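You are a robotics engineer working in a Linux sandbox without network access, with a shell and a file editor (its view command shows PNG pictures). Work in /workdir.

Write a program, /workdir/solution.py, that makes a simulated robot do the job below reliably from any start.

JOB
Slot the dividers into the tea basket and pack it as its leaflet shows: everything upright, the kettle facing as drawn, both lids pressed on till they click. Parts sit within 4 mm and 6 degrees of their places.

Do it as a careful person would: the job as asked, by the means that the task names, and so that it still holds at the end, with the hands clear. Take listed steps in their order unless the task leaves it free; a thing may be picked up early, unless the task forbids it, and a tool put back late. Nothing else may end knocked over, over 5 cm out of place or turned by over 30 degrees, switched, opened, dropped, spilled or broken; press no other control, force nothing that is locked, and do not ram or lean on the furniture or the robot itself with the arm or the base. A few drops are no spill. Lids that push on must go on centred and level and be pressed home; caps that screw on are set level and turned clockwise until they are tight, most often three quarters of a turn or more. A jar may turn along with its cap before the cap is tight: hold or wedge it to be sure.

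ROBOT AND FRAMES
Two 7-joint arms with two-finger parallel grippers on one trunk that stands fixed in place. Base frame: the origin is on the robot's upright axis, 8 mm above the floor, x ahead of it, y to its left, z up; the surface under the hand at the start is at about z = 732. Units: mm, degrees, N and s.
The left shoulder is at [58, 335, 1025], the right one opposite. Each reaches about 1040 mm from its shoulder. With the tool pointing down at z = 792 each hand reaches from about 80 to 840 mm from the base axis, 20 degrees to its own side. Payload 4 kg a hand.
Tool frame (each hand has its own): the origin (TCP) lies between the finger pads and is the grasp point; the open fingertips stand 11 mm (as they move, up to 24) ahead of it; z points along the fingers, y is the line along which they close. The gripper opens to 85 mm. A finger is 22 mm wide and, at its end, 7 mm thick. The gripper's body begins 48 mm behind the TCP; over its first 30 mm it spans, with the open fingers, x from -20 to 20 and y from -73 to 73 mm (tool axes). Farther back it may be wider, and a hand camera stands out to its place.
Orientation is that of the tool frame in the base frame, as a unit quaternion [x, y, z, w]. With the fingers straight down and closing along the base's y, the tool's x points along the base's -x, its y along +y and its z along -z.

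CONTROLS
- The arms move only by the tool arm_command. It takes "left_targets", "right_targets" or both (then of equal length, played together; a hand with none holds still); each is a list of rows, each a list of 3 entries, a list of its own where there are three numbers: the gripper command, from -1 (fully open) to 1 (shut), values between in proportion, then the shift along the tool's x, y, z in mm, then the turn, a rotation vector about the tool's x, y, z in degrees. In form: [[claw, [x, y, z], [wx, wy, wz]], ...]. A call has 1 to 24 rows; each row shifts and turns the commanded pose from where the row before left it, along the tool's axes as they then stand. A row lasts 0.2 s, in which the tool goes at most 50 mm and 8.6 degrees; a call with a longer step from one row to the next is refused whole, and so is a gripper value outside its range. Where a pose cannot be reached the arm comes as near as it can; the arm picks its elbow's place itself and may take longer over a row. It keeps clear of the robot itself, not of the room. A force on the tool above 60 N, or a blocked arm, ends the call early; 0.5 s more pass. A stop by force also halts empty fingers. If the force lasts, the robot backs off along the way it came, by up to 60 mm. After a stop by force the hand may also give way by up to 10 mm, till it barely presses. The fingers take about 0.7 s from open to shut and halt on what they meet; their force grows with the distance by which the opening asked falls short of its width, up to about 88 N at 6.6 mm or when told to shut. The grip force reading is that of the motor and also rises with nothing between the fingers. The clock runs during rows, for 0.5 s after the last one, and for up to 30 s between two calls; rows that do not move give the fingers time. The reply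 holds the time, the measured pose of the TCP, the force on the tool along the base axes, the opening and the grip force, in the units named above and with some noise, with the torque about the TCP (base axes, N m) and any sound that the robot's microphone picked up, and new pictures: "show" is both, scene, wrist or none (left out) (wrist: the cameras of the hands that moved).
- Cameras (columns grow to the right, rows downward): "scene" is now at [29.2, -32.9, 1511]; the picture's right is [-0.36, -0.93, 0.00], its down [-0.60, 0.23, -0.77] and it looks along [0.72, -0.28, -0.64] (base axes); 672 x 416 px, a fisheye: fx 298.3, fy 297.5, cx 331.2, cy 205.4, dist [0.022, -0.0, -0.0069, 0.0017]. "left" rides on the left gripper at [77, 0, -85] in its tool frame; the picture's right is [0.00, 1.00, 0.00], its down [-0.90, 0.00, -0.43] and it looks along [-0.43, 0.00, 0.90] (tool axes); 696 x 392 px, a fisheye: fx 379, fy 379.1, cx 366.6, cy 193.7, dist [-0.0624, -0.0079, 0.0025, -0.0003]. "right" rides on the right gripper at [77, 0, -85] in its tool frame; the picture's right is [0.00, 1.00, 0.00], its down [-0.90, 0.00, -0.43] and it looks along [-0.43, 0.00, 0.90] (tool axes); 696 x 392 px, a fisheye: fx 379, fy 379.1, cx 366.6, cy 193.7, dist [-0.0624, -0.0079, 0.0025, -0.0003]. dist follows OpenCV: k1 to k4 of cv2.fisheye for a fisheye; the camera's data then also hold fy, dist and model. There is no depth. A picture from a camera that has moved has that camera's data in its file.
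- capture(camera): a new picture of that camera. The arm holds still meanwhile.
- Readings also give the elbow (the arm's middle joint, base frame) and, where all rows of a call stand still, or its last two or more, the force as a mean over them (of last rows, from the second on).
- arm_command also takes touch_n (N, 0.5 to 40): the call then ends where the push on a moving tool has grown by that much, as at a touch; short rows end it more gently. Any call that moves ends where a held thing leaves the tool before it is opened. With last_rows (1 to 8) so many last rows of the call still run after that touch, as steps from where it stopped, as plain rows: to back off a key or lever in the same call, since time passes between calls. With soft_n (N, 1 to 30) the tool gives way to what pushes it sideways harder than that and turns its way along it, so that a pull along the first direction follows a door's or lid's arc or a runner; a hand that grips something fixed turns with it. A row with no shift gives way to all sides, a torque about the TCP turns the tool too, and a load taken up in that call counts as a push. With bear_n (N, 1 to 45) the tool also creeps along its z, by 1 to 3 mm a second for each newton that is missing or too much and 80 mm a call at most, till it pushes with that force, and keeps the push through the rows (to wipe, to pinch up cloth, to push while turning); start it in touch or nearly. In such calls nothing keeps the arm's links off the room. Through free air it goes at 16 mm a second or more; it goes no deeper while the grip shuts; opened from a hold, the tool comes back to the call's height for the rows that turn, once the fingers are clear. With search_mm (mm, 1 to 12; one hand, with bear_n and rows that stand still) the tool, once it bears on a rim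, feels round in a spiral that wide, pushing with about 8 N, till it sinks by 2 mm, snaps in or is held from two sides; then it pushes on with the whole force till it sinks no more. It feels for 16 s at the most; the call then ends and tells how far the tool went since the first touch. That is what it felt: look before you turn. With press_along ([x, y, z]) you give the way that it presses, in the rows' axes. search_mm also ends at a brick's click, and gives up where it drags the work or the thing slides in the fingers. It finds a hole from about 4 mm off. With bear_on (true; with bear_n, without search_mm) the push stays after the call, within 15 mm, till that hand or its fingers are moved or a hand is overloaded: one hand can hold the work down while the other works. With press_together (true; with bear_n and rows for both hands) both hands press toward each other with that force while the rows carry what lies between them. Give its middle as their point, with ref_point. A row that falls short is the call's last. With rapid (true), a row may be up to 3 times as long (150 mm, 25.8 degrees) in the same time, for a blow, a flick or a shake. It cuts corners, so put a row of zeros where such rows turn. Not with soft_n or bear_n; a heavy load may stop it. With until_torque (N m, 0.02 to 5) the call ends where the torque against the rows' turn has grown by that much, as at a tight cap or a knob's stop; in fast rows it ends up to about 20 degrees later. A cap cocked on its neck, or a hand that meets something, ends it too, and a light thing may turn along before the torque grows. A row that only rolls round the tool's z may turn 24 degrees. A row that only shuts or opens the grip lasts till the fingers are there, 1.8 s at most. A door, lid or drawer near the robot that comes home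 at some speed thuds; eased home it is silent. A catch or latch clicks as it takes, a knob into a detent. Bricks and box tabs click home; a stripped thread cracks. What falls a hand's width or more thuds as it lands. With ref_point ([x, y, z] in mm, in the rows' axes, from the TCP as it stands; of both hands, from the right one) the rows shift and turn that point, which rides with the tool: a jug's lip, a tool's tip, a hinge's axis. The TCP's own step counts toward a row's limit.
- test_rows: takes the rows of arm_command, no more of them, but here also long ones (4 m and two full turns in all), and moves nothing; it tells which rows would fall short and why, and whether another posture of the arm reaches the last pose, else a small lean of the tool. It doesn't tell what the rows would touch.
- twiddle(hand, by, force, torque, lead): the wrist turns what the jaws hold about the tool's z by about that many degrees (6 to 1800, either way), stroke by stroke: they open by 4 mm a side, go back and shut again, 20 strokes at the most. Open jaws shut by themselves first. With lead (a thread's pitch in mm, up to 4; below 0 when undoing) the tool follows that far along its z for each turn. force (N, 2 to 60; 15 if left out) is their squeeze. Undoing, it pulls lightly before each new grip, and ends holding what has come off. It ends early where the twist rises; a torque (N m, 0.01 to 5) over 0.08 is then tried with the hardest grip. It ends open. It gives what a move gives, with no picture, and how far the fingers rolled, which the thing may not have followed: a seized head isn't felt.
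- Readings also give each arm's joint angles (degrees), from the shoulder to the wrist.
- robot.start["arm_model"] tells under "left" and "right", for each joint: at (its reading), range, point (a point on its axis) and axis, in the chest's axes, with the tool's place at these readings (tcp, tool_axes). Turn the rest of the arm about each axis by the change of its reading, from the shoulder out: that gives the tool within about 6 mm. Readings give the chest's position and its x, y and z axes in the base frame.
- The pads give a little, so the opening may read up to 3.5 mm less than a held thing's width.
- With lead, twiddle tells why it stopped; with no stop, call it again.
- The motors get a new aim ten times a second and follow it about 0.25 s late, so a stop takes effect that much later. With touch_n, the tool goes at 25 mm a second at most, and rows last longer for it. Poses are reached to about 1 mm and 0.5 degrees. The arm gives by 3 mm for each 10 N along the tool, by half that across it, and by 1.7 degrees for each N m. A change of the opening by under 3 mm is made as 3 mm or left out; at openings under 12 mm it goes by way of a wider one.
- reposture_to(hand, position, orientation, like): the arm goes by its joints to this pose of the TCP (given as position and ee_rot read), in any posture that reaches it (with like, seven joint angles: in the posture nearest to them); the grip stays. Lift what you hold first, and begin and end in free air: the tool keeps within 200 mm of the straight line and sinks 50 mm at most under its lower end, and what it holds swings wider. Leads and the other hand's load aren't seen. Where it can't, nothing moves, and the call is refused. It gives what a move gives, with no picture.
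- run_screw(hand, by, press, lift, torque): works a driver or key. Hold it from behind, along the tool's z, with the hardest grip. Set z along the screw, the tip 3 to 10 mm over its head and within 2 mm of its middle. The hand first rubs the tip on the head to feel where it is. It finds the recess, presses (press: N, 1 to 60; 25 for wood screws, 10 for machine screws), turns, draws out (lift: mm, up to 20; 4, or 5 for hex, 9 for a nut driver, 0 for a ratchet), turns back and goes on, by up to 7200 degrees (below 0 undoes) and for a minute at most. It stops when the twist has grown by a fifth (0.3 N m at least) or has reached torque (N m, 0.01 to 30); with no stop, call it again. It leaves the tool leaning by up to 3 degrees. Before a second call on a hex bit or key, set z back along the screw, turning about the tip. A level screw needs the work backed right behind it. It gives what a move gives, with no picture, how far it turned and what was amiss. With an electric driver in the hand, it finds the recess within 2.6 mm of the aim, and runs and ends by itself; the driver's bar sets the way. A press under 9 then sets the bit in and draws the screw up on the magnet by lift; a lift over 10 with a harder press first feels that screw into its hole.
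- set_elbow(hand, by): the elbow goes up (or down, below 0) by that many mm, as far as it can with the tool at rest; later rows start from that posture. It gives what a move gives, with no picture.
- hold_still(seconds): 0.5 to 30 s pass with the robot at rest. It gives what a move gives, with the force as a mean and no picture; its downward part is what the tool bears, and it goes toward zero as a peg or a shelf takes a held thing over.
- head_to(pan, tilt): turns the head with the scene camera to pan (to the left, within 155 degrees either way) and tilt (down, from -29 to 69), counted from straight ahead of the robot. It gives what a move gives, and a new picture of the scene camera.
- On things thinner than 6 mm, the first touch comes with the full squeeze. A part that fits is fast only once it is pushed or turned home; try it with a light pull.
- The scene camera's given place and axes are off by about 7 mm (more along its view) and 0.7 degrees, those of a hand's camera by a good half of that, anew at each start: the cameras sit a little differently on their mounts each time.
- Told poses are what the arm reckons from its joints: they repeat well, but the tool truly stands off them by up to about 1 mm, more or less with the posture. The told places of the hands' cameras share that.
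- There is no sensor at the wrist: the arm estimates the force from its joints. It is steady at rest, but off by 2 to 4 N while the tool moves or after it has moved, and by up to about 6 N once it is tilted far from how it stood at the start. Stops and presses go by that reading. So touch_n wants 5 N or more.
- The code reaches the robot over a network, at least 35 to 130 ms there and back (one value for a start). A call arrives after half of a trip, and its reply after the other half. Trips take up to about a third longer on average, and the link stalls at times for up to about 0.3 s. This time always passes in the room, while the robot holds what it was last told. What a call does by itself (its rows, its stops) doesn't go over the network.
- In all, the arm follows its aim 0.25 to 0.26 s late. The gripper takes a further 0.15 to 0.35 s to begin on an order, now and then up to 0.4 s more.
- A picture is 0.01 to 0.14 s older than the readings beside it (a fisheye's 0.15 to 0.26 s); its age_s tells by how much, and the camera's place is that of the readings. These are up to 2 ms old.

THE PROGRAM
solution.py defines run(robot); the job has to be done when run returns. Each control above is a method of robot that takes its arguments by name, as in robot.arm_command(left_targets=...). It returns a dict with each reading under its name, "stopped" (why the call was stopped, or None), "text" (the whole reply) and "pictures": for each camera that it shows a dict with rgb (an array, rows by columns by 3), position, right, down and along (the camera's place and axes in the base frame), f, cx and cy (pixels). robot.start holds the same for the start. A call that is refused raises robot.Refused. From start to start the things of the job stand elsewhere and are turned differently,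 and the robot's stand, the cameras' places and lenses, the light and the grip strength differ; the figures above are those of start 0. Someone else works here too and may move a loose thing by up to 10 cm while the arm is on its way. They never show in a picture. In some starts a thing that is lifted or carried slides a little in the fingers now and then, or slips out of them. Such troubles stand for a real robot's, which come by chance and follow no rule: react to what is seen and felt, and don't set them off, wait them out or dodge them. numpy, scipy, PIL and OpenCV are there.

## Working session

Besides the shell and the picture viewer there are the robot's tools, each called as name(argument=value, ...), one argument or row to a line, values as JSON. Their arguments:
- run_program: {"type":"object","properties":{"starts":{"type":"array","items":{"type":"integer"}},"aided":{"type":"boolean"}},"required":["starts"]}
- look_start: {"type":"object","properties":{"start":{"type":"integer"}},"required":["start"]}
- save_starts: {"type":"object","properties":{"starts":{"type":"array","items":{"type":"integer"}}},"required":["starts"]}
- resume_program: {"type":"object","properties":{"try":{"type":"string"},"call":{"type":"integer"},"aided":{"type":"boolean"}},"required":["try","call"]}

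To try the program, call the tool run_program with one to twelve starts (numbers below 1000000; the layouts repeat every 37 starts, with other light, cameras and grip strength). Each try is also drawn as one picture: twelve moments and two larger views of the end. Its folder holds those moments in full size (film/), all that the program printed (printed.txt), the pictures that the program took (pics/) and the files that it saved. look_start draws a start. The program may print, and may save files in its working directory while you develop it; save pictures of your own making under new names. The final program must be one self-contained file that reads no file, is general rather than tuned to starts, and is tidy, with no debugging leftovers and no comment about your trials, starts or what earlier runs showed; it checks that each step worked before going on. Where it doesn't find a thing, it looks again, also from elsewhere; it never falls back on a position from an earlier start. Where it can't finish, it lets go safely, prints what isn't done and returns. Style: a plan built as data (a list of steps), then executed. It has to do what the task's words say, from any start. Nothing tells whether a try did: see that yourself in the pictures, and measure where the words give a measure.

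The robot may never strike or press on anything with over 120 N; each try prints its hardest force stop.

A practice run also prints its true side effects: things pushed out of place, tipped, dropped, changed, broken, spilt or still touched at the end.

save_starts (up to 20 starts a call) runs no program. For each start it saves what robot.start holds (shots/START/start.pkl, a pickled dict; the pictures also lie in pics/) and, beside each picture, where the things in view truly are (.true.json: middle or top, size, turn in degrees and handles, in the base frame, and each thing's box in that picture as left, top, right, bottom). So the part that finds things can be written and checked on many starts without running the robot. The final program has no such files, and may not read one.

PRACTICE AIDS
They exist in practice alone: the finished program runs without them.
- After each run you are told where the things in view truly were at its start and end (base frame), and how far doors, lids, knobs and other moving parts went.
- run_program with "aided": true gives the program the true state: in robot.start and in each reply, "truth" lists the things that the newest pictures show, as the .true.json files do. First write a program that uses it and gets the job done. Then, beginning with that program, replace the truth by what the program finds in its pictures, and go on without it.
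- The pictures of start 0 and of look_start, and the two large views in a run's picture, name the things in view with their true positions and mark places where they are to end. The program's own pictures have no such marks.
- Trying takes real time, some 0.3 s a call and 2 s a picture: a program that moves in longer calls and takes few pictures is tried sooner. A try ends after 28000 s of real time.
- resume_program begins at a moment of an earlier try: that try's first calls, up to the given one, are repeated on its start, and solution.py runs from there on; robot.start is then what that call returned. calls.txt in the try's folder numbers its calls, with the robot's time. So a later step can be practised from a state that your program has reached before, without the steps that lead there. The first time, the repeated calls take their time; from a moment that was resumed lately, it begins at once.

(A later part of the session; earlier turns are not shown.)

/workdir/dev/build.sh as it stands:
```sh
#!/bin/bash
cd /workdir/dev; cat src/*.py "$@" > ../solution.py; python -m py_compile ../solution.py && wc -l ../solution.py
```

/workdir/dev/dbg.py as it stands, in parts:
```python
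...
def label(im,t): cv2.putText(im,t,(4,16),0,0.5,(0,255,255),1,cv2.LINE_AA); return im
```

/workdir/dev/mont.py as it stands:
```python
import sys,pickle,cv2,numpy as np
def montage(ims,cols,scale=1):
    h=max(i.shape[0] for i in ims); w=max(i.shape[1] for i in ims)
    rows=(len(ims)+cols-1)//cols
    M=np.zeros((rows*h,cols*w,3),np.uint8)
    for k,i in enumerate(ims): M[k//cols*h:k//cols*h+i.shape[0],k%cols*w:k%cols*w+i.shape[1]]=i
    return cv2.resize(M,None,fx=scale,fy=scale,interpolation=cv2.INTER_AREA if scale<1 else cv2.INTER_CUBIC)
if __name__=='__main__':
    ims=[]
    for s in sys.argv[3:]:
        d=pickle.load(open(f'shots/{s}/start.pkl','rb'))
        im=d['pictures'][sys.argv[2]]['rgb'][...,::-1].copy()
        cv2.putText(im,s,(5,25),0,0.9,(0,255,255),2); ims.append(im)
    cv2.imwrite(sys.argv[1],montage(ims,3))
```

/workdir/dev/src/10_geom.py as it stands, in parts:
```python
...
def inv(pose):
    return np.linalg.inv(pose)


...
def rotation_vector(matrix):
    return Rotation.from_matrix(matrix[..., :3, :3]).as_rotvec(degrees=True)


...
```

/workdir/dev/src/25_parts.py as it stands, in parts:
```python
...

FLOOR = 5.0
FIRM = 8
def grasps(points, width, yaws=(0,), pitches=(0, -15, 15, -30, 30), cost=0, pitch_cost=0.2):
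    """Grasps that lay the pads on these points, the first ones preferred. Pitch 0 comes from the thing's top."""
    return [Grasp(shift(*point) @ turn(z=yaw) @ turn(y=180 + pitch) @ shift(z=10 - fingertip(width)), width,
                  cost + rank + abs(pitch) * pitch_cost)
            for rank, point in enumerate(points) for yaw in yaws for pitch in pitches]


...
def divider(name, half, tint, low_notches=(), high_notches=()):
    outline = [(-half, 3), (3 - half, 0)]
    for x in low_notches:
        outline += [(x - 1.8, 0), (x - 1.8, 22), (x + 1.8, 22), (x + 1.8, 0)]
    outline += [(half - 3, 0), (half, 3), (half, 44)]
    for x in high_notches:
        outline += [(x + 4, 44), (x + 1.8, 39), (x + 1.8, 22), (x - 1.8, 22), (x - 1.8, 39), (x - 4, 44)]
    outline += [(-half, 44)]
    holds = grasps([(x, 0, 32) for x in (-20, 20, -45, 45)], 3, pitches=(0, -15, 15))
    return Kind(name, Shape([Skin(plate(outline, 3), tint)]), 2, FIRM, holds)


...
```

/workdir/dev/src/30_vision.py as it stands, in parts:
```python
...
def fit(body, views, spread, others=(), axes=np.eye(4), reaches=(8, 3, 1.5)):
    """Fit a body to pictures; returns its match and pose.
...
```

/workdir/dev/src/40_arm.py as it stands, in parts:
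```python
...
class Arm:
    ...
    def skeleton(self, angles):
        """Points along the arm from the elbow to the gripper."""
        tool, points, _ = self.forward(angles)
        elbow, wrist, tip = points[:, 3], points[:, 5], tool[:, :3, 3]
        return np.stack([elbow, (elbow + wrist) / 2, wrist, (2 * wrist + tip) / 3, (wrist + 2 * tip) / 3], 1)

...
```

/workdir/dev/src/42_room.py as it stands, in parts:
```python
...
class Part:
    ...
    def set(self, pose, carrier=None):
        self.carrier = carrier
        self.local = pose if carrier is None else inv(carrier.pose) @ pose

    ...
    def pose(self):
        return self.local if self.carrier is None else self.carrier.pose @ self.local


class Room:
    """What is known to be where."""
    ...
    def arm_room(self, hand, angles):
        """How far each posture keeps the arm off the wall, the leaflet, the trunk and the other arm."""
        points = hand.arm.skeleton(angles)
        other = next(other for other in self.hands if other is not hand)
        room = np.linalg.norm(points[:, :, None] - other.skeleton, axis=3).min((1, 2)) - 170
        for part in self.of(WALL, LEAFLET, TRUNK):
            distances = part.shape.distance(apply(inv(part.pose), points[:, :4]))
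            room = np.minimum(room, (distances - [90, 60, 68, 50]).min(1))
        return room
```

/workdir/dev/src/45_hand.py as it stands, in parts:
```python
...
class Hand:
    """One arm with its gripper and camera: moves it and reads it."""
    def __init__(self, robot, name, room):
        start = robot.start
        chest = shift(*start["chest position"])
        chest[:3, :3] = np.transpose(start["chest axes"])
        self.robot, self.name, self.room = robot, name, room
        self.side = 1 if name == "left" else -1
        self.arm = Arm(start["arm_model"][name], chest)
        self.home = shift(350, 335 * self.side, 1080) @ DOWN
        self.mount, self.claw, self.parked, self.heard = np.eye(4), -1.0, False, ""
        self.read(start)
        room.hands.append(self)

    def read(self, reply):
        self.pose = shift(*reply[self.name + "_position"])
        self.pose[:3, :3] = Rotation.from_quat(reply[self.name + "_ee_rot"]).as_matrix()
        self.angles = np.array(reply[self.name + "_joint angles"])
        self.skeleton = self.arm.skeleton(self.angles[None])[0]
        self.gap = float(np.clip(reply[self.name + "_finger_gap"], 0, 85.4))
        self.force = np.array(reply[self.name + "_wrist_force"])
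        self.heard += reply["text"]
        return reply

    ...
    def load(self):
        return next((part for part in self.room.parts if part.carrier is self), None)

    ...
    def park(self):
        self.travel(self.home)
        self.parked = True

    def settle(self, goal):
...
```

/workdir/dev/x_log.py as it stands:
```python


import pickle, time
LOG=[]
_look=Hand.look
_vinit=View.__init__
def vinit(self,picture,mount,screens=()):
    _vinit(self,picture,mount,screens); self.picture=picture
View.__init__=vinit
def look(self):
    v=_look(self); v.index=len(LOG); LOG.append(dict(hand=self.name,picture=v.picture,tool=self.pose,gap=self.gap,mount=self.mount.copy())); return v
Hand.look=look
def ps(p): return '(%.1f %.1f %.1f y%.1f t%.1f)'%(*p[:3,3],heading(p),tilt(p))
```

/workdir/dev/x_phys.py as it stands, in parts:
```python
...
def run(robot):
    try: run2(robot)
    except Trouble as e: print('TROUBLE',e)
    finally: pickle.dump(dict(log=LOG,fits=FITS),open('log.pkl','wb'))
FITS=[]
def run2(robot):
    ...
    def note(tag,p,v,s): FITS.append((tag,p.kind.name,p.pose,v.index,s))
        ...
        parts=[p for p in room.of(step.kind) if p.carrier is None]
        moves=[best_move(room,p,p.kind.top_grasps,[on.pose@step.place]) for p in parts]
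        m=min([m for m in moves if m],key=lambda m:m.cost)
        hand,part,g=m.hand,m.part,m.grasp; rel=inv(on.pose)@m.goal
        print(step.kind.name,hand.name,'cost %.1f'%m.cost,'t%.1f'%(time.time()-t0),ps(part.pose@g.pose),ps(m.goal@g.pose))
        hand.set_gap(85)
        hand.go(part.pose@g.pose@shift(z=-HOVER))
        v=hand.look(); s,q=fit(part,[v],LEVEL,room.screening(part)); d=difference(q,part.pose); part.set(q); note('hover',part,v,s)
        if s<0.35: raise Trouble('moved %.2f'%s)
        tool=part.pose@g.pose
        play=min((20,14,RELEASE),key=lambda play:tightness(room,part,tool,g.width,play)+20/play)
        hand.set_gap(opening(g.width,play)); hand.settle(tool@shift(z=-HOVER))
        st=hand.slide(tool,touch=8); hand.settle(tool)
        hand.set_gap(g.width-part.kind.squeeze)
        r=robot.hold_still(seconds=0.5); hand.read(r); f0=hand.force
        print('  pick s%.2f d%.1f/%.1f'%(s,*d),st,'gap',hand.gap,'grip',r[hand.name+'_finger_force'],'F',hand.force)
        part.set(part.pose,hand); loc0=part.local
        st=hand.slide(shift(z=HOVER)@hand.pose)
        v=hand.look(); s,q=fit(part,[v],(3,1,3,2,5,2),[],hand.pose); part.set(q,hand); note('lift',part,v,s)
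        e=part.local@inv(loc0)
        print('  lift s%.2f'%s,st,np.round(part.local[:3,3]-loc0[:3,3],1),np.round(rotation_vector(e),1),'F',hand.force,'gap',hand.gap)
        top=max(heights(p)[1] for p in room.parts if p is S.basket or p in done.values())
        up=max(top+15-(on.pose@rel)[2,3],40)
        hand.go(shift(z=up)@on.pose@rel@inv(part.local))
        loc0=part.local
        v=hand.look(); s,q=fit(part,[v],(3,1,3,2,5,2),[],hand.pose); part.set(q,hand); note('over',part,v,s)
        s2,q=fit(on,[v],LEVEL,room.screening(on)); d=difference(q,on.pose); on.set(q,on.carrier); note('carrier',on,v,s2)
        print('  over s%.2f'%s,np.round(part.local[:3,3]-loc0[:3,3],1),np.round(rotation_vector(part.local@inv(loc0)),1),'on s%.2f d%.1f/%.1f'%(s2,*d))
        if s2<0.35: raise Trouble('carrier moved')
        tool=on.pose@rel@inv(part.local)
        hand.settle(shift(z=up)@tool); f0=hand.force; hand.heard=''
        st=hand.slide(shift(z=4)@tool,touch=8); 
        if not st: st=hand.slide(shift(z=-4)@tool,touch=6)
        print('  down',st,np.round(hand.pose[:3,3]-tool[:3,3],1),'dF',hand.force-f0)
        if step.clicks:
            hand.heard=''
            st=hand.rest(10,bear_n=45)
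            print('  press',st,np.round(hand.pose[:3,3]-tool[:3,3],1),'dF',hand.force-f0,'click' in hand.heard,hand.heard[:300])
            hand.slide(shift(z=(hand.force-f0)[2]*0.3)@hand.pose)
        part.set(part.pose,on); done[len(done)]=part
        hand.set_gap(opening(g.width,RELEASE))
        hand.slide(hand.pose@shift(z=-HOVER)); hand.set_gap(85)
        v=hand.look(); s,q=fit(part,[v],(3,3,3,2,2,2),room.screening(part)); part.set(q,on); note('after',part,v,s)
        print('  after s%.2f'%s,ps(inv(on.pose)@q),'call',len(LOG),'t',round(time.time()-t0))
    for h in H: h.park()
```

View /workdir/v/a.png

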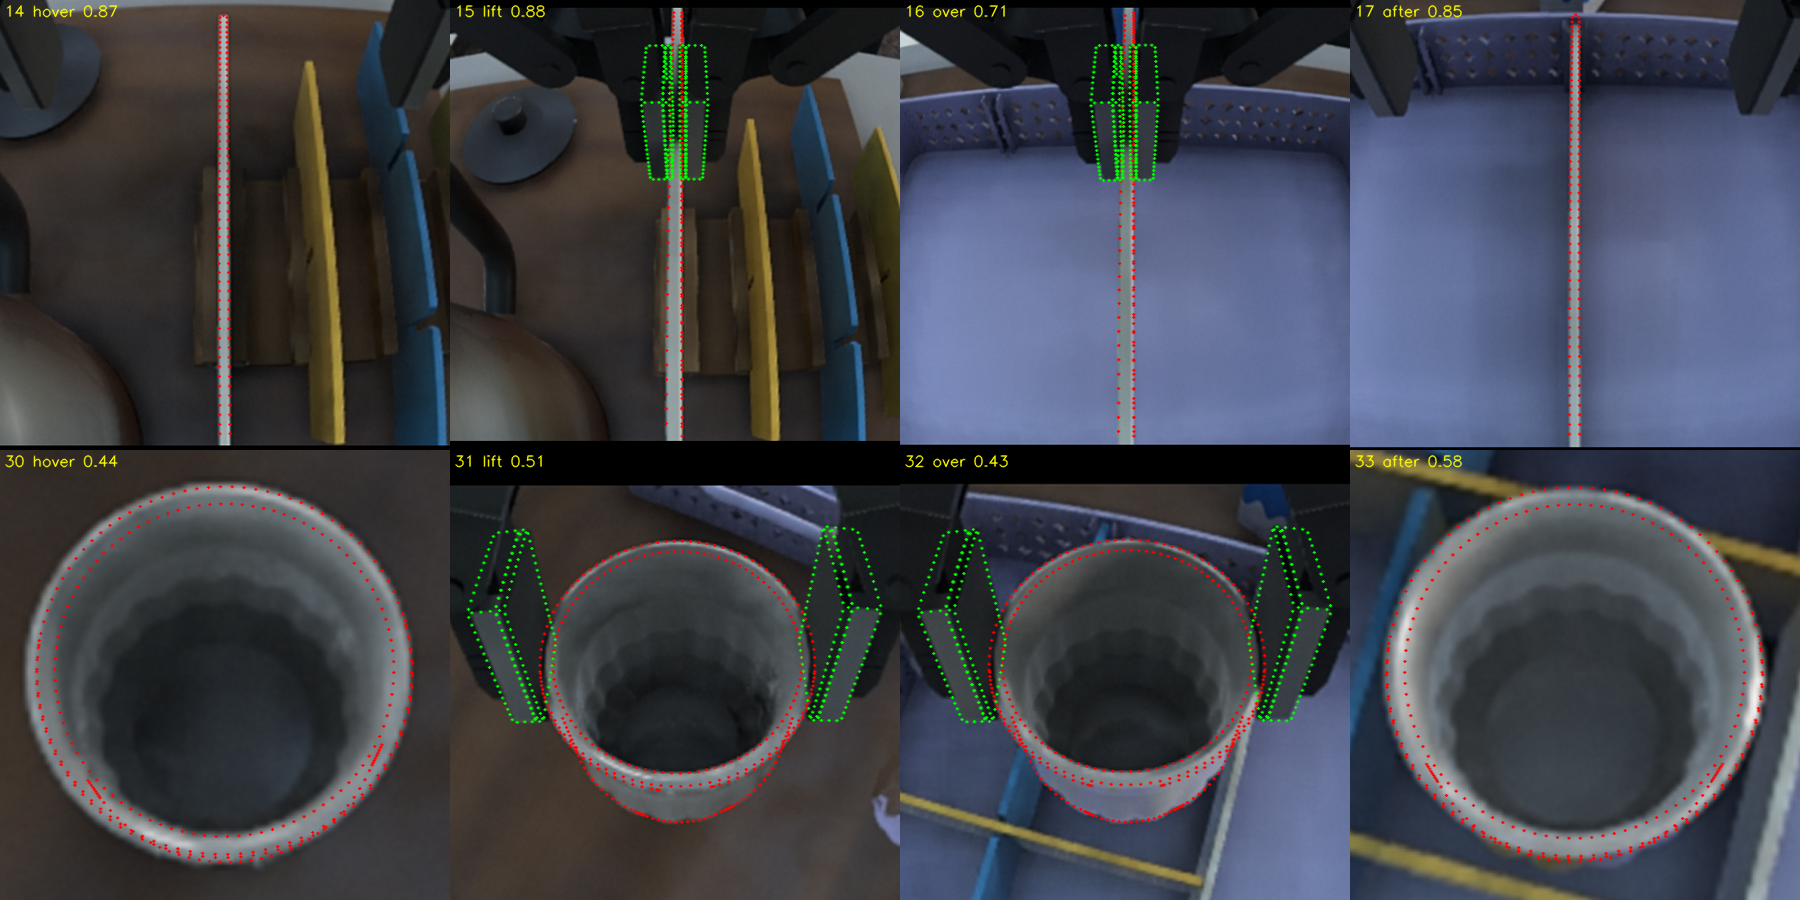

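```bash
cd /workdir/dev; python - <<'EOF'
import re
def sub(f,a,b):
    s=open(f).read(); assert s.count(a)==1,(f,a,s.count(a)); open(f,'w').write(s.replace(a,b))
sub('src/45_hand.py',"        self.skeleton = self.arm.skeleton(self.angles[None])[0]\n        self.gap","        self.gap")
sub('src/45_hand.py',"        self.read(start)\n","        self.read(start)\n        self.at_rest = self.arm.skeleton(self.angles[None])[0]\n")
sub('src/45_hand.py',"        self.parked = True\n","        self.parked, self.at_rest = True, self.arm.skeleton(self.angles[None])[0]\n")
sub('src/42_room.py',"other.skeleton","other.at_rest")
sub('src/42_room.py',"the trunk and the other arm.","the trunk and the other, parked arm.")
sub('src/25_parts.py',"FLOOR = 5.0","FLOOR = 4.0")
sub('src/25_parts.py',"grasps([(x, 0, 32) for x in (-20, 20, -45, 45)], 3, pitches=(0, -15, 15))","grasps([(x, 0, 32) for x in (56 - half, 40 - half, half - 56)], 3, pitches=(0, -15, 15))")
sub('x_log.py',"mount=self.mount.copy())); return v","mount=self.mount.copy(),truth=TRUTH[0])); return v")
open('x_log.py','a').write('''TRUTH=[None]
class Spy:
    def __init__(s,r): s.r=r
    def __getattr__(s,n):
        a=getattr(s.r,n)
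        if n not in('capture','head_to','arm_command','hold_still','reposture_to'): return a
        def f(**k):
            r=a(**k); CALLS[0]+=1
            if n in('capture','head_to'): TRUTH[0]=r.get('truth')
            if n=='head_to': SCENES.append(r['pictures']['scene'])
            return r
        return f
CALLS=[0]; SCENES=[]
''')
sub('x_phys.py',"run2(robot)\n    except","run2(Spy(robot))\n    except")
sub('x_phys.py',"pickle.dump(dict(log=LOG,fits=FITS)","pickle.dump(dict(log=LOG,fits=FITS,scene=SCENES,parts=PARTS)")
sub('x_phys.py',"FITS=[]","FITS=[]; PARTS=[]; _p=print\ndef print(*a): _p(*[str(x)[:14] if str(x).startswith('stopped in') else x for x in a],file=open('long.txt','a'))")
sub('x_phys.py',"    done={}\n","    done={}; PARTS.extend((p.kind.name,p.pose) for p in room.parts)\n")
s=open('x_phys.py').read()
s=s.replace("s,q=fit(part,[v],(3,1,3,2,5,2),[],hand.pose); part.set(q,hand); note('lift',part,v,s)\n        e=part.local@inv(loc0)","s,q=fit(part,[v],(3,1,3,2,5,2),[],hand.pose); note('lift',part,v,s); l=inv(hand.pose)@q\n        e=l@inv(loc0)")
s=s.replace("np.round(part.local[:3,3]-loc0[:3,3],1),np.round(rotation_vector(e),1)","np.round(l[:3,3]-loc0[:3,3],1),np.round(rotation_vector(e),1)")
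s=s.replace("part.set(q,hand); note('over',part,v,s)","l=inv(hand.pose)@q; note('over',part,v,s)")
s=s.replace("np.round(part.local[:3,3]-loc0[:3,3],1),np.round(rotation_vector(part.local@inv(loc0)),1)","np.round(l[:3,3]-loc0[:3,3],1),np.round(rotation_vector(l@inv(loc0)),1)")
s=s.replace("part.set(q,on); note('after',part,v,s)","note('after',part,v,s)").replace("'call',len(LOG)","'call',CALLS[0]")
s=s.replace("if s<0.35","if s<0.25").replace("except Trouble as e: print(","except Trouble as e: _p(")
open('x_phys.py','w').write(s)
EOF
cat > sub.py <<'EOF'
def sub(f,a,b,n=1):
    f=f if f.startswith('/') else '/workdir/dev/'+f
    s=open(f).read(); assert s.count(a)==n,(f,a,s.count(a)); open(f,'w').write(s.replace(a,b))
EOF
./build.sh x_log.py x_phys.py
```

```text
1258 ../solution.py
```

run_program(
  starts=[1,4,35],
  aided=true,
)

```text
start 1: the program ran to its end; ended at 538 s after 408 calls; force stops 0; side effects: none; picture: runs/011_start1/film.png
truly, at the start (base frame, mm): purple tea basket middle [547.0, 26.0, 778.0], turned -77.0 degrees; short yellow divider middle [414.0, 434.0, 778.0], turned 13.0 degrees; notched blue divider middle [422.0, 401.0, 778.0], turned 13.0 degrees; short yellow divider middle [430.0, 368.0, 778.0], turned 13.0 degrees; plain white divider middle [438.0, 335.0, 778.0], turned 13.0 degrees; small travel kettle middle [514.0, 268.0, 811.0], turned -77.0 degrees; small tea glass middle [690.0, -170.0, 792.0], turned 5.0 degrees; small fluted cup middle [611.0, -231.0, 783.0], turned 12.0 degrees; small tea glass middle [701.0, -292.0, 792.0], turned 103.0 degrees; small fluted cup middle [613.0, -342.0, 783.0], turned 44.0 degrees; square sugar tub middle [441.0, -209.0, 780.0], turned -67.0 degrees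; blue tissue pack middle [381.0, -8.0, 790.0], turned -12.0 degrees; black kettle lid middle [364.0, 213.0, 766.0], turned 103.0 degrees; pink tub lid middle [472.0, -326.0, 757.0], turned 13.0 degrees; divider stand middle [426.0, 384.0, 759.0], turned -77.0 degrees; wooden packing board middle [510.0, 32.0, 745.0], turned -77.0 degrees
truly, at the end (base frame, mm): purple tea basket middle [548.0, 26.0, 778.0], turned -76.0 degrees; short yellow divider middle [596.0, -33.0, 776.0], turned 104.0 degrees; notched blue divider middle [564.0, -41.0, 776.0], turned 14.0 degrees; short yellow divider middle [533.0, -49.0, 776.0], turned -76.0 degrees; plain white divider middle [547.0, 30.0, 776.0], turned 14.0 degrees; small travel kettle middle [531.0, 95.0, 815.0], turned -75.0 degrees; small tea glass middle [637.0, -60.0, 796.0], turned 12.0 degrees; small fluted cup middle [573.0, -76.0, 787.0], turned 29.0 degrees; small tea glass middle [619.0, 11.0, 796.0], turned 106.0 degrees; small fluted cup middle [556.0, -6.0, 787.0], turned 44.0 degrees; square sugar tub middle [491.0, -12.0, 784.0], turned -76.0 degrees; blue tissue pack middle [509.0, -92.0, 794.0], turned -76.0 degrees; black kettle lid middle [364.0, 213.0, 766.0], turned 103.0 degrees; pink tub lid middle [491.0, -12.0, 813.0], turned 13.0 degrees; divider stand middle [426.0, 385.0, 759.0], turned -76.0 degrees; wooden packing board middle [510.0, 32.0, 745.0], turned -77.0 degrees
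TROUBLE moved 0.23

start 4: the program ran to its end; ended at 611 s after 444 calls; force stops 0; side effects: tea kettle lid is still touched; picture: runs/011_start4/film.png
truly, at the start (base frame, mm): purple tea basket middle [587.0, 8.0, 784.0], turned -74.0 degrees; short yellow divider middle [432.0, 408.0, 783.0], turned 16.0 degrees; notched blue divider middle [442.0, 376.0, 783.0], turned 16.0 degrees; short yellow divider middle [452.0, 343.0, 783.0], turned 16.0 degrees; plain white divider middle [461.0, 311.0, 783.0], turned 16.0 degrees; small travel kettle middle [541.0, 248.0, 816.0], turned -74.0 degrees; small tea glass middle [727.0, -201.0, 798.0], turned 106.0 degrees; small fluted cup middle [655.0, -245.0, 788.0], turned 147.0 degrees; small tea glass middle [744.0, -326.0, 798.0], turned 74.0 degrees; small fluted cup middle [661.0, -330.0, 788.0], turned 106.0 degrees; square sugar tub middle [546.0, -270.0, 785.0], turned -161.0 degrees; blue tissue pack middle [471.0, -116.0, 795.0], turned 30.0 degrees; black kettle lid middle [392.0, 112.0, 771.0], turned -167.0 degrees; pink tub lid middle [578.0, -370.0, 762.0], turned 90.0 degrees; wooden packing board middle [549.0, 12.0, 750.0], turned -74.0 degrees; divider stand middle [447.0, 360.0, 764.0], turned -74.0 degrees
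truly, at the end (base frame, mm): purple tea basket middle [583.0, 4.0, 784.0], turned -73.0 degrees; short yellow divider middle [634.0, -53.0, 781.0], turned 107.0 degrees; notched blue divider middle [603.0, -62.0, 781.0], turned -163.0 degrees; short yellow divider middle [571.0, -72.0, 781.0], turned -73.0 degrees; plain white divider middle [582.0, 7.0, 781.0], turned 17.0 degrees; small travel kettle middle [528.0, 70.0, 835.0], turned -72.0 degrees; small tea glass middle [656.0, -8.0, 802.0], turned 100.0 degrees; small fluted cup middle [593.0, -28.0, 792.0], turned 122.0 degrees; small tea glass middle [677.0, -77.0, 802.0], turned 76.0 degrees; small fluted cup middle [613.0, -97.0, 792.0], turned 62.0 degrees; square sugar tub middle [534.0, -44.0, 789.0], turned -163.0 degrees; blue tissue pack middle [551.0, -114.0, 799.0], turned 107.0 degrees; black kettle lid middle [577.0, 79.0, 980.0], turned -164.0 degrees; pink tub lid middle [534.0, -44.0, 818.0], turned 107.0 degrees; wooden packing board middle [549.0, 12.0, 750.0], turned -74.0 degrees; divider stand middle [447.0, 360.0, 764.0], turned -73.0 degrees
TROUBLE carrier moved

start 35: the program ran to its end; ended at 6 s after 3 calls; force stops 0; side effects: none; picture: runs/011_start35/film.png
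truly, at the start (base frame, mm): purple tea basket middle [584.0, -47.0, 787.0], turned -98.0 degrees; short yellow divider middle [608.0, 382.0, 787.0], turned -8.0 degrees; notched blue divider middle [603.0, 348.0, 787.0], turned -8.0 degrees; short yellow divider middle [599.0, 315.0, 787.0], turned -8.0 degrees; plain white divider middle [594.0, 281.0, 787.0], turned -8.0 degrees; small travel kettle middle [641.0, 191.0, 819.0], turned -98.0 degrees; small tea glass middle [625.0, -295.0, 801.0], turned 82.0 degrees; small fluted cup middle [545.0, -349.0, 792.0], turned 80.0 degrees; small tea glass middle [635.0, -390.0, 801.0], turned 173.0 degrees; small fluted cup middle [513.0, -436.0, 792.0], turned -118.0 degrees; square sugar tub middle [369.0, -211.0, 789.0], turned -140.0 degrees; blue tissue pack middle [426.0, -67.0, 799.0], turned -30.0 degrees; black kettle lid middle [451.0, 199.0, 775.0], turned -83.0 degrees; pink tub lid middle [412.0, -317.0, 765.0], turned -39.0 degrees; wooden packing board middle [551.0, -27.0, 754.0], turned -98.0 degrees; divider stand middle [601.0, 332.0, 768.0], turned -98.0 degrees
truly, at the end (base frame, mm): purple tea basket middle [584.0, -47.0, 787.0], turned -98.0 degrees; short yellow divider middle [608.0, 382.0, 787.0], turned -8.0 degrees; notched blue divider middle [603.0, 348.0, 787.0], turned -8.0 degrees; short yellow divider middle [599.0, 315.0, 787.0], turned -8.0 degrees; plain white divider middle [594.0, 281.0, 787.0], turned -8.0 degrees; small travel kettle middle [641.0, 191.0, 819.0], turned -98.0 degrees; small tea glass middle [625.0, -295.0, 801.0], turned 82.0 degrees; small fluted cup middle [545.0, -349.0, 792.0], turned 80.0 degrees; small tea glass middle [635.0, -390.0, 801.0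], turned 173.0 degrees; small fluted cup middle [513.0, -436.0, 792.0], turned -118.0 degrees; square sugar tub middle [369.0, -211.0, 789.0], turned -140.0 degrees; blue tissue pack middle [426.0, -67.0, 799.0], turned -30.0 degrees; black kettle lid middle [451.0, 199.0, 775.0], turned -83.0 degrees; pink tub lid middle [412.0, -317.0, 765.0], turned -39.0 degrees; divider stand middle [601.0, 332.0, 768.0], turned -98.0 degrees; wooden packing board middle [551.0, -27.0, 754.0], turned -98.0 degrees
TROUBLE the right hand was stopped: stopped in row 3 (right hand): the arm was blocked; the commanded pose is now the measured one
```

```bash
cd /workdir; for s in 1 4; do tail -n +$([ $s = 1 ] && echo 25 || echo 1) runs/011_start$s/long.txt | sed 's/\[ */[/g; s/  */ /g' | cut -c1-330 | grep -v "^ after" ; echo; done; cat runs/011_start35/calls.txt | cut -c1-300
```

```text
cup right cost 2.7 t1.5 (612.6 -342.1 823.2 y14.2 t180.0) (554.9 -6.3 827.2 y14.1 t180.0)
 pick s0.39 d0.9/0.2 None gap 55.5 grip 27.4 F [-1. 0.5 0.3]
 lift s0.36 None [1.7 0.6 -2.8] [-0.1 0.6 0.2] F [-0.5 1.2 -0.9] gap 55.5
 over s0.40 [2.2 0.4 -2.4] [-0.1 0.7 -0.5] on s0.77 d0.8/0.0
 down stopped in row [1.2 -0.4 0.1] dF [-0.2 -1.3 0. ]
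cup right cost 2.8 t0.7 (610.6 -230.7 823.2 y87.1 t180.0) (572.9 -76.3 827.2 y104.1 t180.0)
 pick s0.40 d1.1/0.3 None gap 53.5 grip 22.0 F [-1.6 0.9 0.3]
 lift s0.39 None [1.5 -0.7 -2.9] [-0.2 0.5 -0.3] F [-0.9 1. -1.1] gap 53.5
 over s0.43 [1.9 -0.7 -2.6] [0.1 0.6 0. ] on s0.77 d0.1/0.0
 down None [0.6 0. -0.2] dF [-0.3 -1.4 4.9]
sugar tub right cost 3.8 t0.2 (441.3 -209.1 819.4 y23.9 t180.0) (491.6 -21.6 823.4 y14.1 t180.0)
 pick s0.66 d1.0/0.3 None gap 48.8 grip 20.9 F [-0.3 1. 0.3]
 lift s0.67 None [0.1 -0. -0.2] [0. -0.1 -0.1] F [-0.7 0.3 -1.2] gap 48.8
 over s0.66 [0.3 -0. -0.8] [0.1 0. -0.2] on s0.79 d0.2/0.1
 down stopped in row [0.4 0.9 0.1] dF [0.3 -0.5 2.2]
pink lid right cost 4.9 t0.2 (472.2 -326.8 776.0 y12.5 t180.0) (491.9 -20.5 830.1 y14.1 t179.9)
 pick s0.70 d0.6/0.2 None gap 56.0 grip 23.3 F [-1.7 0.2 0.2]
 lift s0.68 None [0.7 0. -0.3] [0. 0.2 0.1] F [-0.4 -0.5 -0.2] gap 56.0
 over s0.49 [0.8 -0.2 -0.2] [0.8 0.6 0. ] on s0.63 d0.3/0.1
 down stopped in row [-0.2 0.7 3.8] dF [0.1 0.6 2.3]
 press None [3.3 3.9 2.4] dF [-4.9 -4.3 44.4] False time_s: 375.7
left_position: [348.7, 335.1, 1079.4]
left_ee_rot: [0.001, 1.0, -0.001, 0.001]
left_wrist_force: [-1.3, -1.7, -0.7]
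left_mean force: [-1.26, -1.72, -0.73]
left_torque: [0.24, -0.2, -0.07]
left_finger_gap: 84.8
left_finger_force: 0.1
left_joint angles: [-62.6, 44.3, -117.8, 101.7, 38.8,
tissue pack right cost 2.1 t0.2 (380.4 -8.4 830.9 y-12.0 t180.0) (509.2 -92.2 834.9 y-76.0 t180.0)
 pick s0.57 d0.8/0.1 None gap 27.5 grip 6.6 F [-1.8 0.9 0.3]
 lift s0.60 None [-0.6 -0.2 1.2] [0.2 1.5 -0.1] F [-1.3 1.4 -0.7] gap 27.5
 over s0.54 [-0.8 -0.2 1.4] [-0. 0.4 -0. ] on s0.65 d0.6/0.1
 down stopped in row [-0.2 0.2 -0. ] dF [0.2 0.4 1.2]
glass right cost 1.1 t1.0 (701.2 -292.2 833.2 y12.1 t180.0) (618.5 11.1 837.2 y14.1 t180.0)
 pick s0.42 d1.8/0.1 None gap 55.5 grip 20.3 F [-1.1 0.2 0.3]
 lift s0.37 None [-3.6 -2.2 -0.3] [1.2 -1.8 -0.1] F [-0.6 0.7 -1. ] gap 55.5
 over s0.38 [-8.2 1.2 0. ] [-1.1 -4.5 -0.2] on s0.64 d0.4/0.0
 down stopped in row [0.6 0.6 0.1] dF [0.3 1. 2.6]
glass right cost 1.9 t0.8 (690.0 -169.0 833.2 y36.7 t180.0) (636.6 -60.1 837.2 y44.1 t180.0)
 pick s0.40 d1.1/0.4 None gap 55.5 grip 23.4 F [-0.9 0.5 -0.3]
 lift s0.32 None [-3.3 -0.8 -1.2] [0.7 -2.2 -0.3] F [-0.6 0.3 -1.6] gap 55.5
 over s0.31 [0.7 -0.2 -3.3] [0.3 -0.4 -0. ] on s0.67 d0.6/0.0
 down None [-0.2 0.1 -0. ] dF [-0.4 -0.3 5.1]
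kettle left cost 0.6 t0.0 (455.6 253.1 869.5 y13.2 t180.0) (470.3 81.4 873.5 y14.1 t180.0)
 pick s0.56 d0.5/0.4 None gap 16.0 grip 69.1 F [-0.4 -1.9 -1.8]
 lift s0.71 None [3.3 1. -2.2] [-0.7 1.8 -0.2] F [-2. -1.3 -5. ] gap 16.0
 over s0.67 [5.7 0.8 -2.3] [-0.3 2.9 -0.2] on s0.76 d2.8/0.2
 down stopped in row [-0.3 -0.3 0.1] dF [0.8 -0.7 0.9]
kettle lid left cost 1.5 t0.5 (364.1 212.2 794.9 y57.6 t180.0) (545.7 97.9 911.2 y59.2 t179.8)

white divider left cost 2.3 t0.1 (424.7 298.8 808.2 y-163.4 t180.0) (547.1 0.8 806.2 y-163.5 t180.0)
 pick s0.79 d1.1/0.3 None gap 2.8 grip 24.9 F [-1.6 -0.6 -0.4]
 lift s0.85 None [-0.2 -1.2 0.5] [0.8 0. 0.6] F [-1.2 -0.3 -0.4] gap 2.8
 over s0.58 [0.1 -1.4 -1.2] [0.6 0. 0.6] on s0.81 d1.7/0.1
 down stopped in row [0.1 -0.9 0.2] dF [2.7 0. -0.9]
blue divider left cost 2.0 t0.1 (483.0 386.8 808.2 y16.5 t180.0) (568.9 -70.3 806.2 y-163.6 t180.0)
 pick s0.65 d2.4/0.4 None gap 2.8 grip 24.7 F [-1.6 -1. 1.1]
 lift s0.78 None [-0.1 -0.4 1.3] [0.7 0.5 0. ] F [0.9 -1.9 -1.2] gap 2.8
 over s0.66 [0.2 0.1 1.1] [0.6 0.8 -0.3] on s0.73 d1.1/0.5
 down None [0.8 -0.3 -0.2] dF [-0.3 -2.2 7.3]
yellow divider left cost 2.8 t0.1 (463.0 416.0 808.2 y16.5 t180.0) (630.9 -21.9 806.2 y105.8 t180.0)
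 pick s0.75 d2.6/0.1 None gap 2.8 grip 24.8 F [-1.5 -1.7 1.8]
 lift s0.74 None [0.2 -0.4 0.9] [0.4 0.6 0.3] F [-1.1 -1. 0. ] gap 2.8
 over s0.77 [0.2 -0.5 1.5] [0.5 0.8 0.2] on s0.90 d1.5/0.1
 down None [0.2 0.3 0. ] dF [0.8 1.3 6.3]
yellow divider left cost 2.8 t0.1 (483.0 351.6 808.2 y16.6 t180.0) (583.0 -98.6 806.2 y-74.2 t180.0)
 pick s0.76 d2.8/0.3 None gap 2.8 grip 24.4 F [0.3 0.7 1.8]
 lift s0.72 None [0.2 -0.1 -0.2] [0. 0.3 0.4] F [-0.2 0.5 0.8] gap 2.8
 over s0.69 [1.9 -0. 1.2] [-0.1 3.6 0.3] on s0.76 d1.5/0.0
 down stopped in row [0.8 0.2 0.8] dF [-0.9 -1.8 1.9]
cup right cost 2.9 t1.6 (654.4 -245.2 828.1 y41.5 t180.0) (597.1 -24.1 832.1 y15.7 t180.0)
 pick s0.38 d0.6/0.3 None gap 53.6 grip 17.5 F [-0.8 -0.5 0.4]
 lift s0.39 None [1.1 0.4 -2.6] [0.1 0.6 0.4] F [-2.1 0.2 -1.6] gap 53.6
 over s0.42 [1.7 0.5 2.9] [0.1 0.8 -0.1] on s0.80 d0.8/0.5
 down stopped in row [0.4 -0.3 5.8] dF [1.4 0.6 1.4]
cup right cost 2.9 t0.8 (660.8 -330.0 828.1 y-28.8 t180.0) (617.1 -94.7 832.1 y-73.8 t180.0)
 pick s0.38 d0.4/0.0 None gap 54.0 grip 18.2 F [-1. -1. -1.]
 lift s0.45 None [1.2 -0.7 -2.5] [0.4 0.7 0.4] F [-0.9 0.5 -1.8] gap 54.0
 over s0.37 [1.9 -0.6 -5.6] [-0.1 0. 0. ] on s0.74 d0.3/0.0
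 down None [-0.2 -0.2 -0.2] dF [-1.8 0. 5.5]
sugar tub right cost 3.8 t0.2 (546.4 -270.0 824.2 y18.0 t180.0) (533.4 -42.9 828.2 y16.2 t180.0)
 pick s0.76 d0.4/0.6 None gap 48.8 grip 17.7 F [-0.5 -0.3 -0.1]
 lift s0.66 None [-0.2 -0.6 -0.8] [0.3 -0.1 -0.2] F [-1.4 0.1 -1.2] gap 48.8
 over s0.56 [1. -0.6 -4.5] [0.1 0.6 0.6] on s0.83 d0.2/0.1
 down None [-0. 0.9 -0.1] dF [-0.2 1.5 5.7]
pink lid right cost 4.0 t0.2 (577.8 -370.3 778.3 y0.6 t180.0) (533.6 -41.9 832.2 y16.1 t179.7)
 pick s0.71 d0.4/0.4 None gap 56.0 grip 17.8 F [-0.9 -0.7 -0.4]
 lift s0.67 None [0. -0.5 -0. ] [1.1 -0. 0.4] F [-0.5 -0.1 -1.8] gap 56.0
 over s0.56 [0.1 -0.2 1.5] [-0.3 0.4 0.1] on s0.59 d0.4/0.6
 down stopped in row [0.3 -0.5 4.4] dF [0.6 0.2 0.1]
 press None [5.7 1.2 -14.9] dF [-5.7 -5.5 45.3] False time_s: 420.8
left_position: [350.5, 335.5, 1080.9]
left_ee_rot: [0.0, 1.0, 0.001, 0.0]
left_wrist_force: [1.3, -0.4, 0.9]
left_mean force: [0.93, -0.42, 0.58]
left_torque: [-0.09, 0.08, 0.08]
left_finger_gap: 85.2
left_finger_force: 0.1
left_joint angles: [-65.5, 40.2, -114.5, 101.1, 36.3, 96.8, 12
tissue pack right cost 2.2 t0.2 (470.5 -116.4 835.7 y30.6 t180.0) (553.9 -113.0 839.7 y106.2 t180.0)
 pick s0.65 d0.3/0.2 None gap 28.0 grip 4.4 F [-1.2 -0.2 -0.1]
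 lift s0.69 None [-0.3 -0.2 0.1] [-0.1 0.4 -0.3] F [0. -1. -0.8] gap 28.0
 over s0.62 [0.1 -0.6 0.2] [-0. 0. -0.2] on s0.80 d5.2/0.5
 down None [0.8 0.8 -1.4] dF [-1.5 1.4 6.7]
glass right cost 1.9 t1.0 (728.1 -200.2 838.1 y18.5 t180.0) (654.4 -5.6 842.1 y16.7 t180.0)
 pick s0.47 d1.8/0.8 None gap 55.2 grip 16.9 F [-1.3 -0.4 -0.1]
 lift s0.45 None [0.5 0.8 -2.2] [0.1 -0.1 -0.9] F [-1. -1. -1.2] gap 55.2
 over s0.41 [0.2 0.4 -1.2] [0.3 -0. 0.4] on s0.73 d0.3/0.0
 down stopped in row [1. 0.6 0.2] dF [0.7 0.2 2.8]
glass right cost 2.6 t0.6 (745.3 -326.1 838.1 y59.4 t180.0) (675.4 -75.7 842.1 y61.7 t180.0)
 pick s0.47 d1.4/0.4 None gap 53.6 grip 17.4 F [-1.2 0.1 -0.5]
 lift s0.53 None [0.8 -0. -3.2] [-0.1 0. 0. ] F [-0.8 0.4 -1.9] gap 53.6
 over s0.42 [0.3 -0.7 -2.9] [0.3 -0.1 -0.4] on s0.62 d0.2/0.0
 down stopped in row [0.1 0.1 0.1] dF [2.1 0. 1.1]
kettle left cost 0.6 t0.0 (484.9 230.1 874.3 y16.6 t180.0) (503.3 58.6 878.3 y16.7 t180.0)
 pick s0.56 d0.3/1.0 None gap 16.0 grip 27.4 F [-0.2 -1. 1.5]
 lift s0.21 None [2.3 -1.9 -0.7] [1.2 0.7 0.7] F [-0.3 -0.6 -2.5] gap 16.0
 over s0.20 [-4. -1.4 6.1] [1.5 -3.1 2.2] on s0.80 d1.6/0.2
 down stopped in row [-0.5 -0.6 51.9] dF [0.4 0.1 -1.2]
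kettle lid left cost 1.3 t0.4 (392.6 109.6 799.7 y27.9 t180.0) (577.2 79.0 967.7 y31.4 t179.8)
 pick s0.43 d2.5/0.1 None gap 19.6 grip 18.3 F [-0.4 -1.1 1. ]
 lift s0.61 None [0.2 -0.4 -0.7] [0.1 -0.6 0.1] F [-2.7 -1.8 -1.2] gap 19.6
 over s0.59 [0.1 -0.6 -0.2] [-0.2 -0.4 0.1] on s0.25 d5.6/4.2

1 2.7 s reposture_to
2 4.3 s arm_command
3 5.5 s arm_command
```

```bash
cd /workdir/dev; grep -n "after" ../runs/011_start1/long.txt | cut -c1-90 | sed -n '7,12p'; grep "after" ../runs/011_start4/long.txt | cut -c1-90 | sed -n '7,12p'; awk '$2>355 && $2<385' ../runs/011_start1/calls.txt | tr '\n' ';'
cat > t3.py <<'EOF'
from dbg import *
ims=[]
for r,sel in (('011_start1',[43,44,45,61,62]),('011_start4',[45,58,59,60,61,62,64])):
    D=pickle.load(open(f'../runs/{r}/log.pkl','rb'))
    for i in sel:
        if i<len(D['log']): ims.append(label(D['log'][i]['picture']['rgb'][::-1,::-1,::-1].copy(),f'{r} {i}'))
cv2.imwrite('/workdir/v/a.png',montage(ims,3,0.85))
print(D['log'][59]['truth'])
EOF
python t3.py | cut -c1-600; python - <<'EOF'
import pickle
s=pickle.load(open('/workdir/shots/35/start.pkl','rb'))
print({k:v for k,v in s.items() if k.startswith(('right','left')) and ('pos' in k or 'joint' in k or 'elbow' in k)}, s.keys())
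EOF
```

```text
42:  after s0.73 (31.3 -64.3 5.2 y0.1 t0.3) call 256 t 30
57:  after s0.62 (-8.5 0.3 53.6 y89.4 t1.4) call 289 t 41
63:  after s0.60 (106.9 -65.1 5.4 y0.2 t1.5) call 315 t 29
69:  after s0.47 (30.8 66.1 6.2 y-179.2 t0.3) call 344 t 31
75:  after s0.41 (104.4 66.2 5.9 y89.9 t0.2) call 372 t 30
81:  after s0.59 (-73.0 22.4 7.0 y0.5 t3.7) call 402 t 39
  after s0.66 (30.6 -64.6 5.2 y-89.9 t0.4) call 267 t 33
  after s0.09 (-2.9 0.1 35.9 y-89.2 t1.4) call 300 t 43
  after s0.54 (102.1 -64.7 6.4 y-179.9 t0.9) call 330 t 33
  after s0.50 (32.4 66.4 6.2 y179.9 t0.2) call 360 t 33
  after s0.43 (104.6 67.0 5.8 y150.1 t0.4) call 391 t 36
  after s0.33 (-73.0 13.0 56.8 y-0.8 t3.0) call 422 t 44
266 355.9 s arm_command;267 356.7 s arm_command;268 357.7 s arm_command;269 359.1 s arm_command;270 360.2 s hold_still;271 361.6 s arm_command;272 362.4 s arm_command;273 362.6 s capture;274 364.8 s arm_command;275 365.7 s arm_command;276 366.5 s arm_command;277 367.3 s arm_command;278 367.4 s capture;279 368.3 s arm_command;280 369.1 s arm_command;281 371.8 s arm_command;282 373.1 s arm_command;283 375.7 s arm_command;284 376.5 s arm_command;285 378.6 s arm_command;286 380.0 s arm_command;287 381.2 s arm_command;288 382.0 s arm_command;289 382.1 s capture;290 383.2 s arm_command;291 384.7 s arm_command;[{'name': 'purple tea basket', 'centre': [582.0, 6.0, 784.0], 'size': [336.0, 200.0, 56.0], 'yaw': -73.0, 'tilt': 0, 'foot_top_z': [755.0, 812.0]}, {'name': 'short yellow divider', 'centre': [633.0, -51.0, 781.0], 'size': [141.0, 3.0, 44.0], 'yaw': 107.0, 'tilt': 0, 'foot_top_z': [759.0, 803.0]}, {'name': 'notched blue divider', 'centre': [602.0, -60.0, 781.0], 'size': [193.0, 3.0, 44.0], 'yaw': -163.0, 'tilt': 0, 'foot_top_z': [759.0, 803.0]}, {'name': 'short yellow divider',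 'centre': [570.0, -70.0, 781.0], 'size': [141.0, 3.0, 44.0], 'yaw': -73.0, 'tilt': 0, 'foot_top_z': [759.0, 803.0]}, {
{'left_position': [431.3, 157.9, 1080.5], 'left_joint angles': [-0.5, 16.7, -34.5, 83.5, 9.4, 82.8, 146.0], 'left_elbow': [176.8, 337.9, 1429.0], 'right_position': [534.2, -327.8, 1006.1], 'right_joint angles': [-38.1, 45.7, -78.0, 81.1, 44.4, 87.9, 142.9], 'right_elbow': [287.0, -520.9, 1322.8]} dict_keys(['stopped', 'text', 'time_s', 'left_position', 'left_ee_rot', 'left_wrist_force', 'left_torque', 'left_finger_gap', 'left_finger_force', 'left_joint angles', 'left_elbow', 'right_position', 'right_ee_rot', 'right_wrist_force', 'right_torque', 'right_finger_gap', 'right_finger_force', 'right_joint angles', 'right_elbow', 'chest position', 'chest axes', 'head pan, tilt', 'pictures', 'arm_model'])
```

View /workdir/v/a.png

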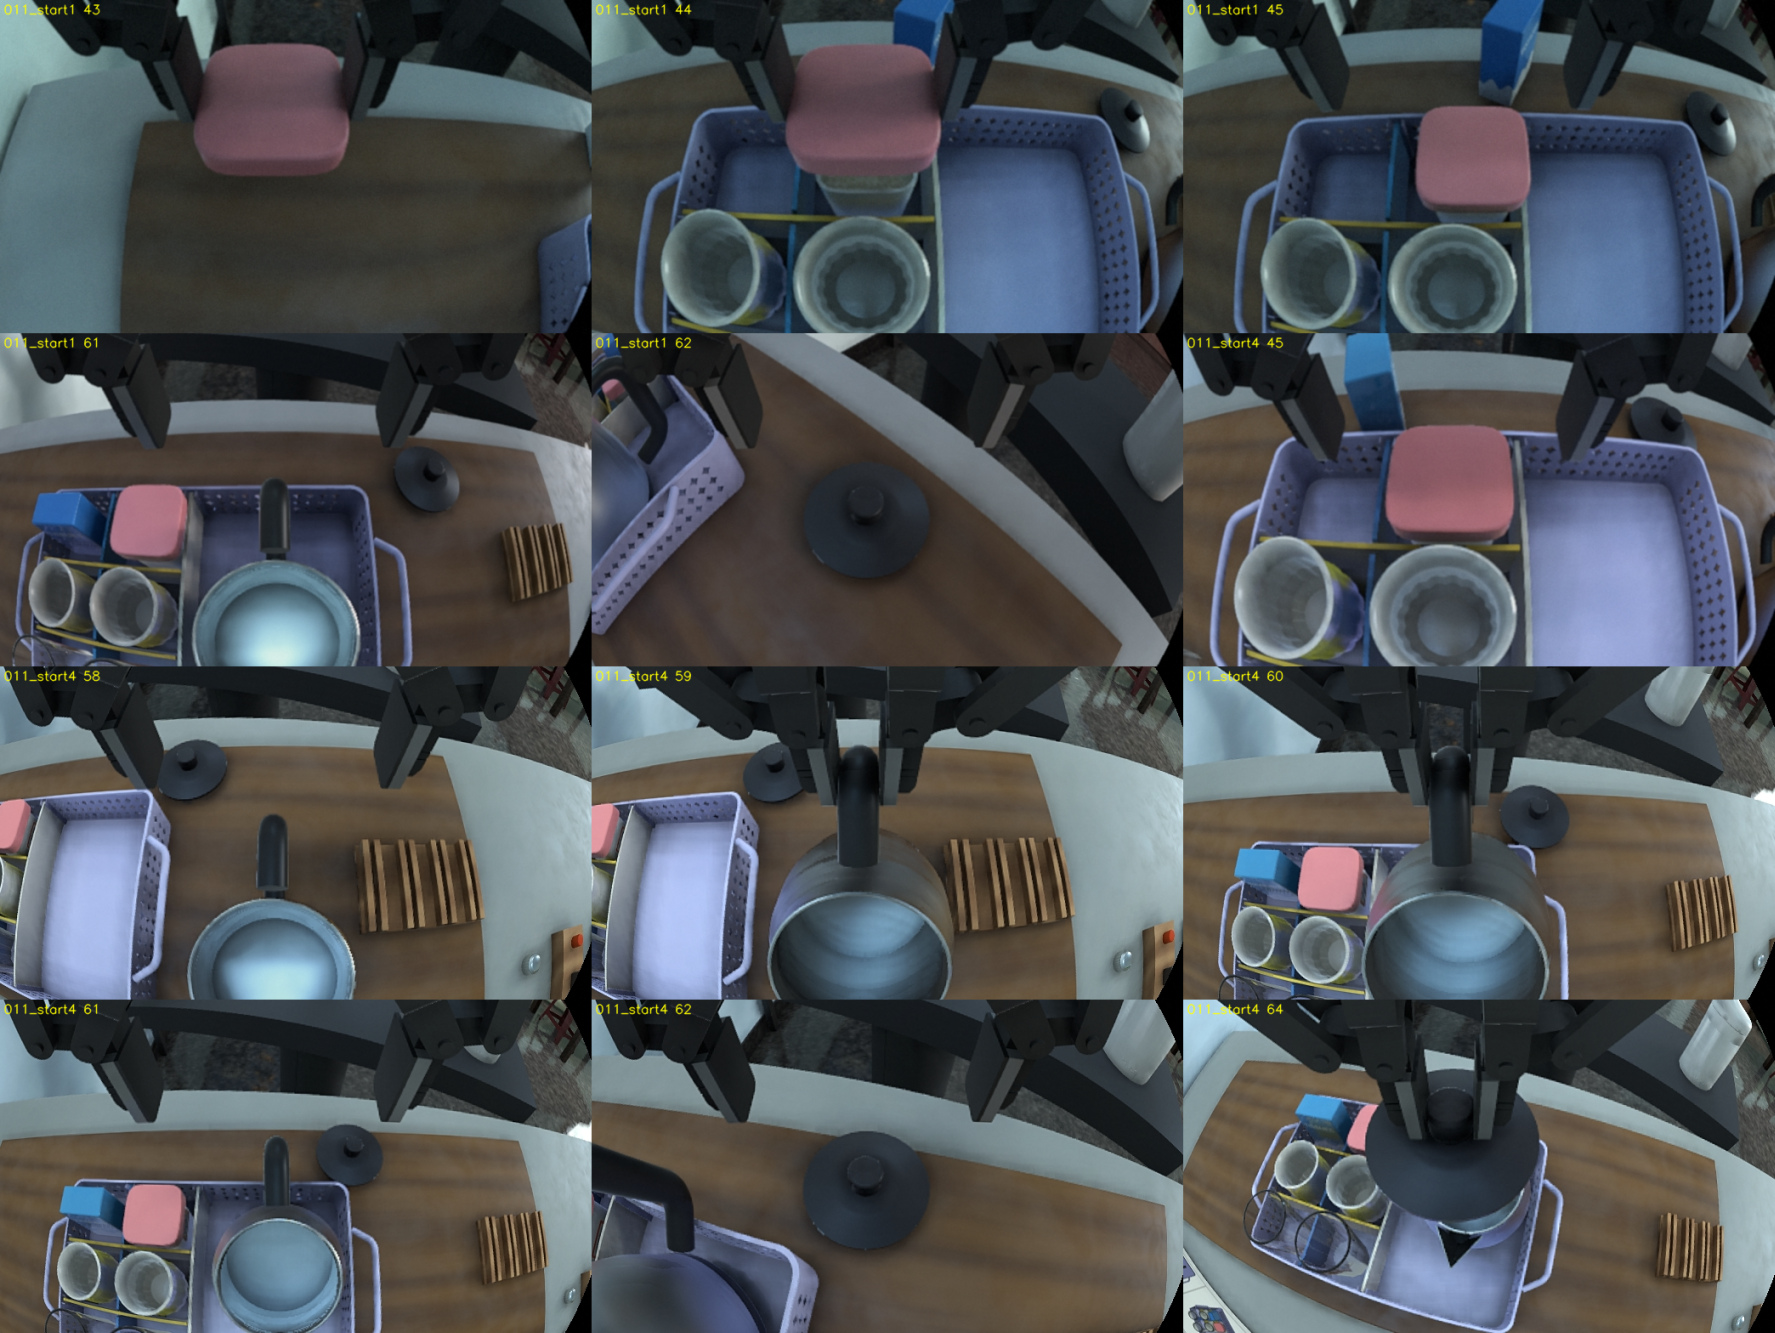

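```bash
cd /workdir/dev; cat > x_e1.py <<'EOF'
def run(robot):
    room=Room(); H=[Hand(robot,n,room) for n in ('left','right')]; h=H[1]; h.claw=1-52/42.5
    p0=h.pose.copy(); f0=h.force
    keys=set(robot.start)
    for i in range(16):
        r=robot.arm_command(right_targets=[[h.claw,[0,0,1.0],[0,0,0]]]); h.read(r)
        extra={k:r[k] for k in r if k not in keys}
        print(i,np.round(h.pose[:3,3]-p0[:3,3],1),np.round(rotation_vector(h.pose@inv(p0)),1),np.round(h.force-f0),extra or '', r['stopped'] or '')
        if i==15: print([l for l in r['text'].split('\n') if not l.startswith(('left','right'))])
EOF
./build.sh x_e1.py
```

```text
1164 ../solution.py
```

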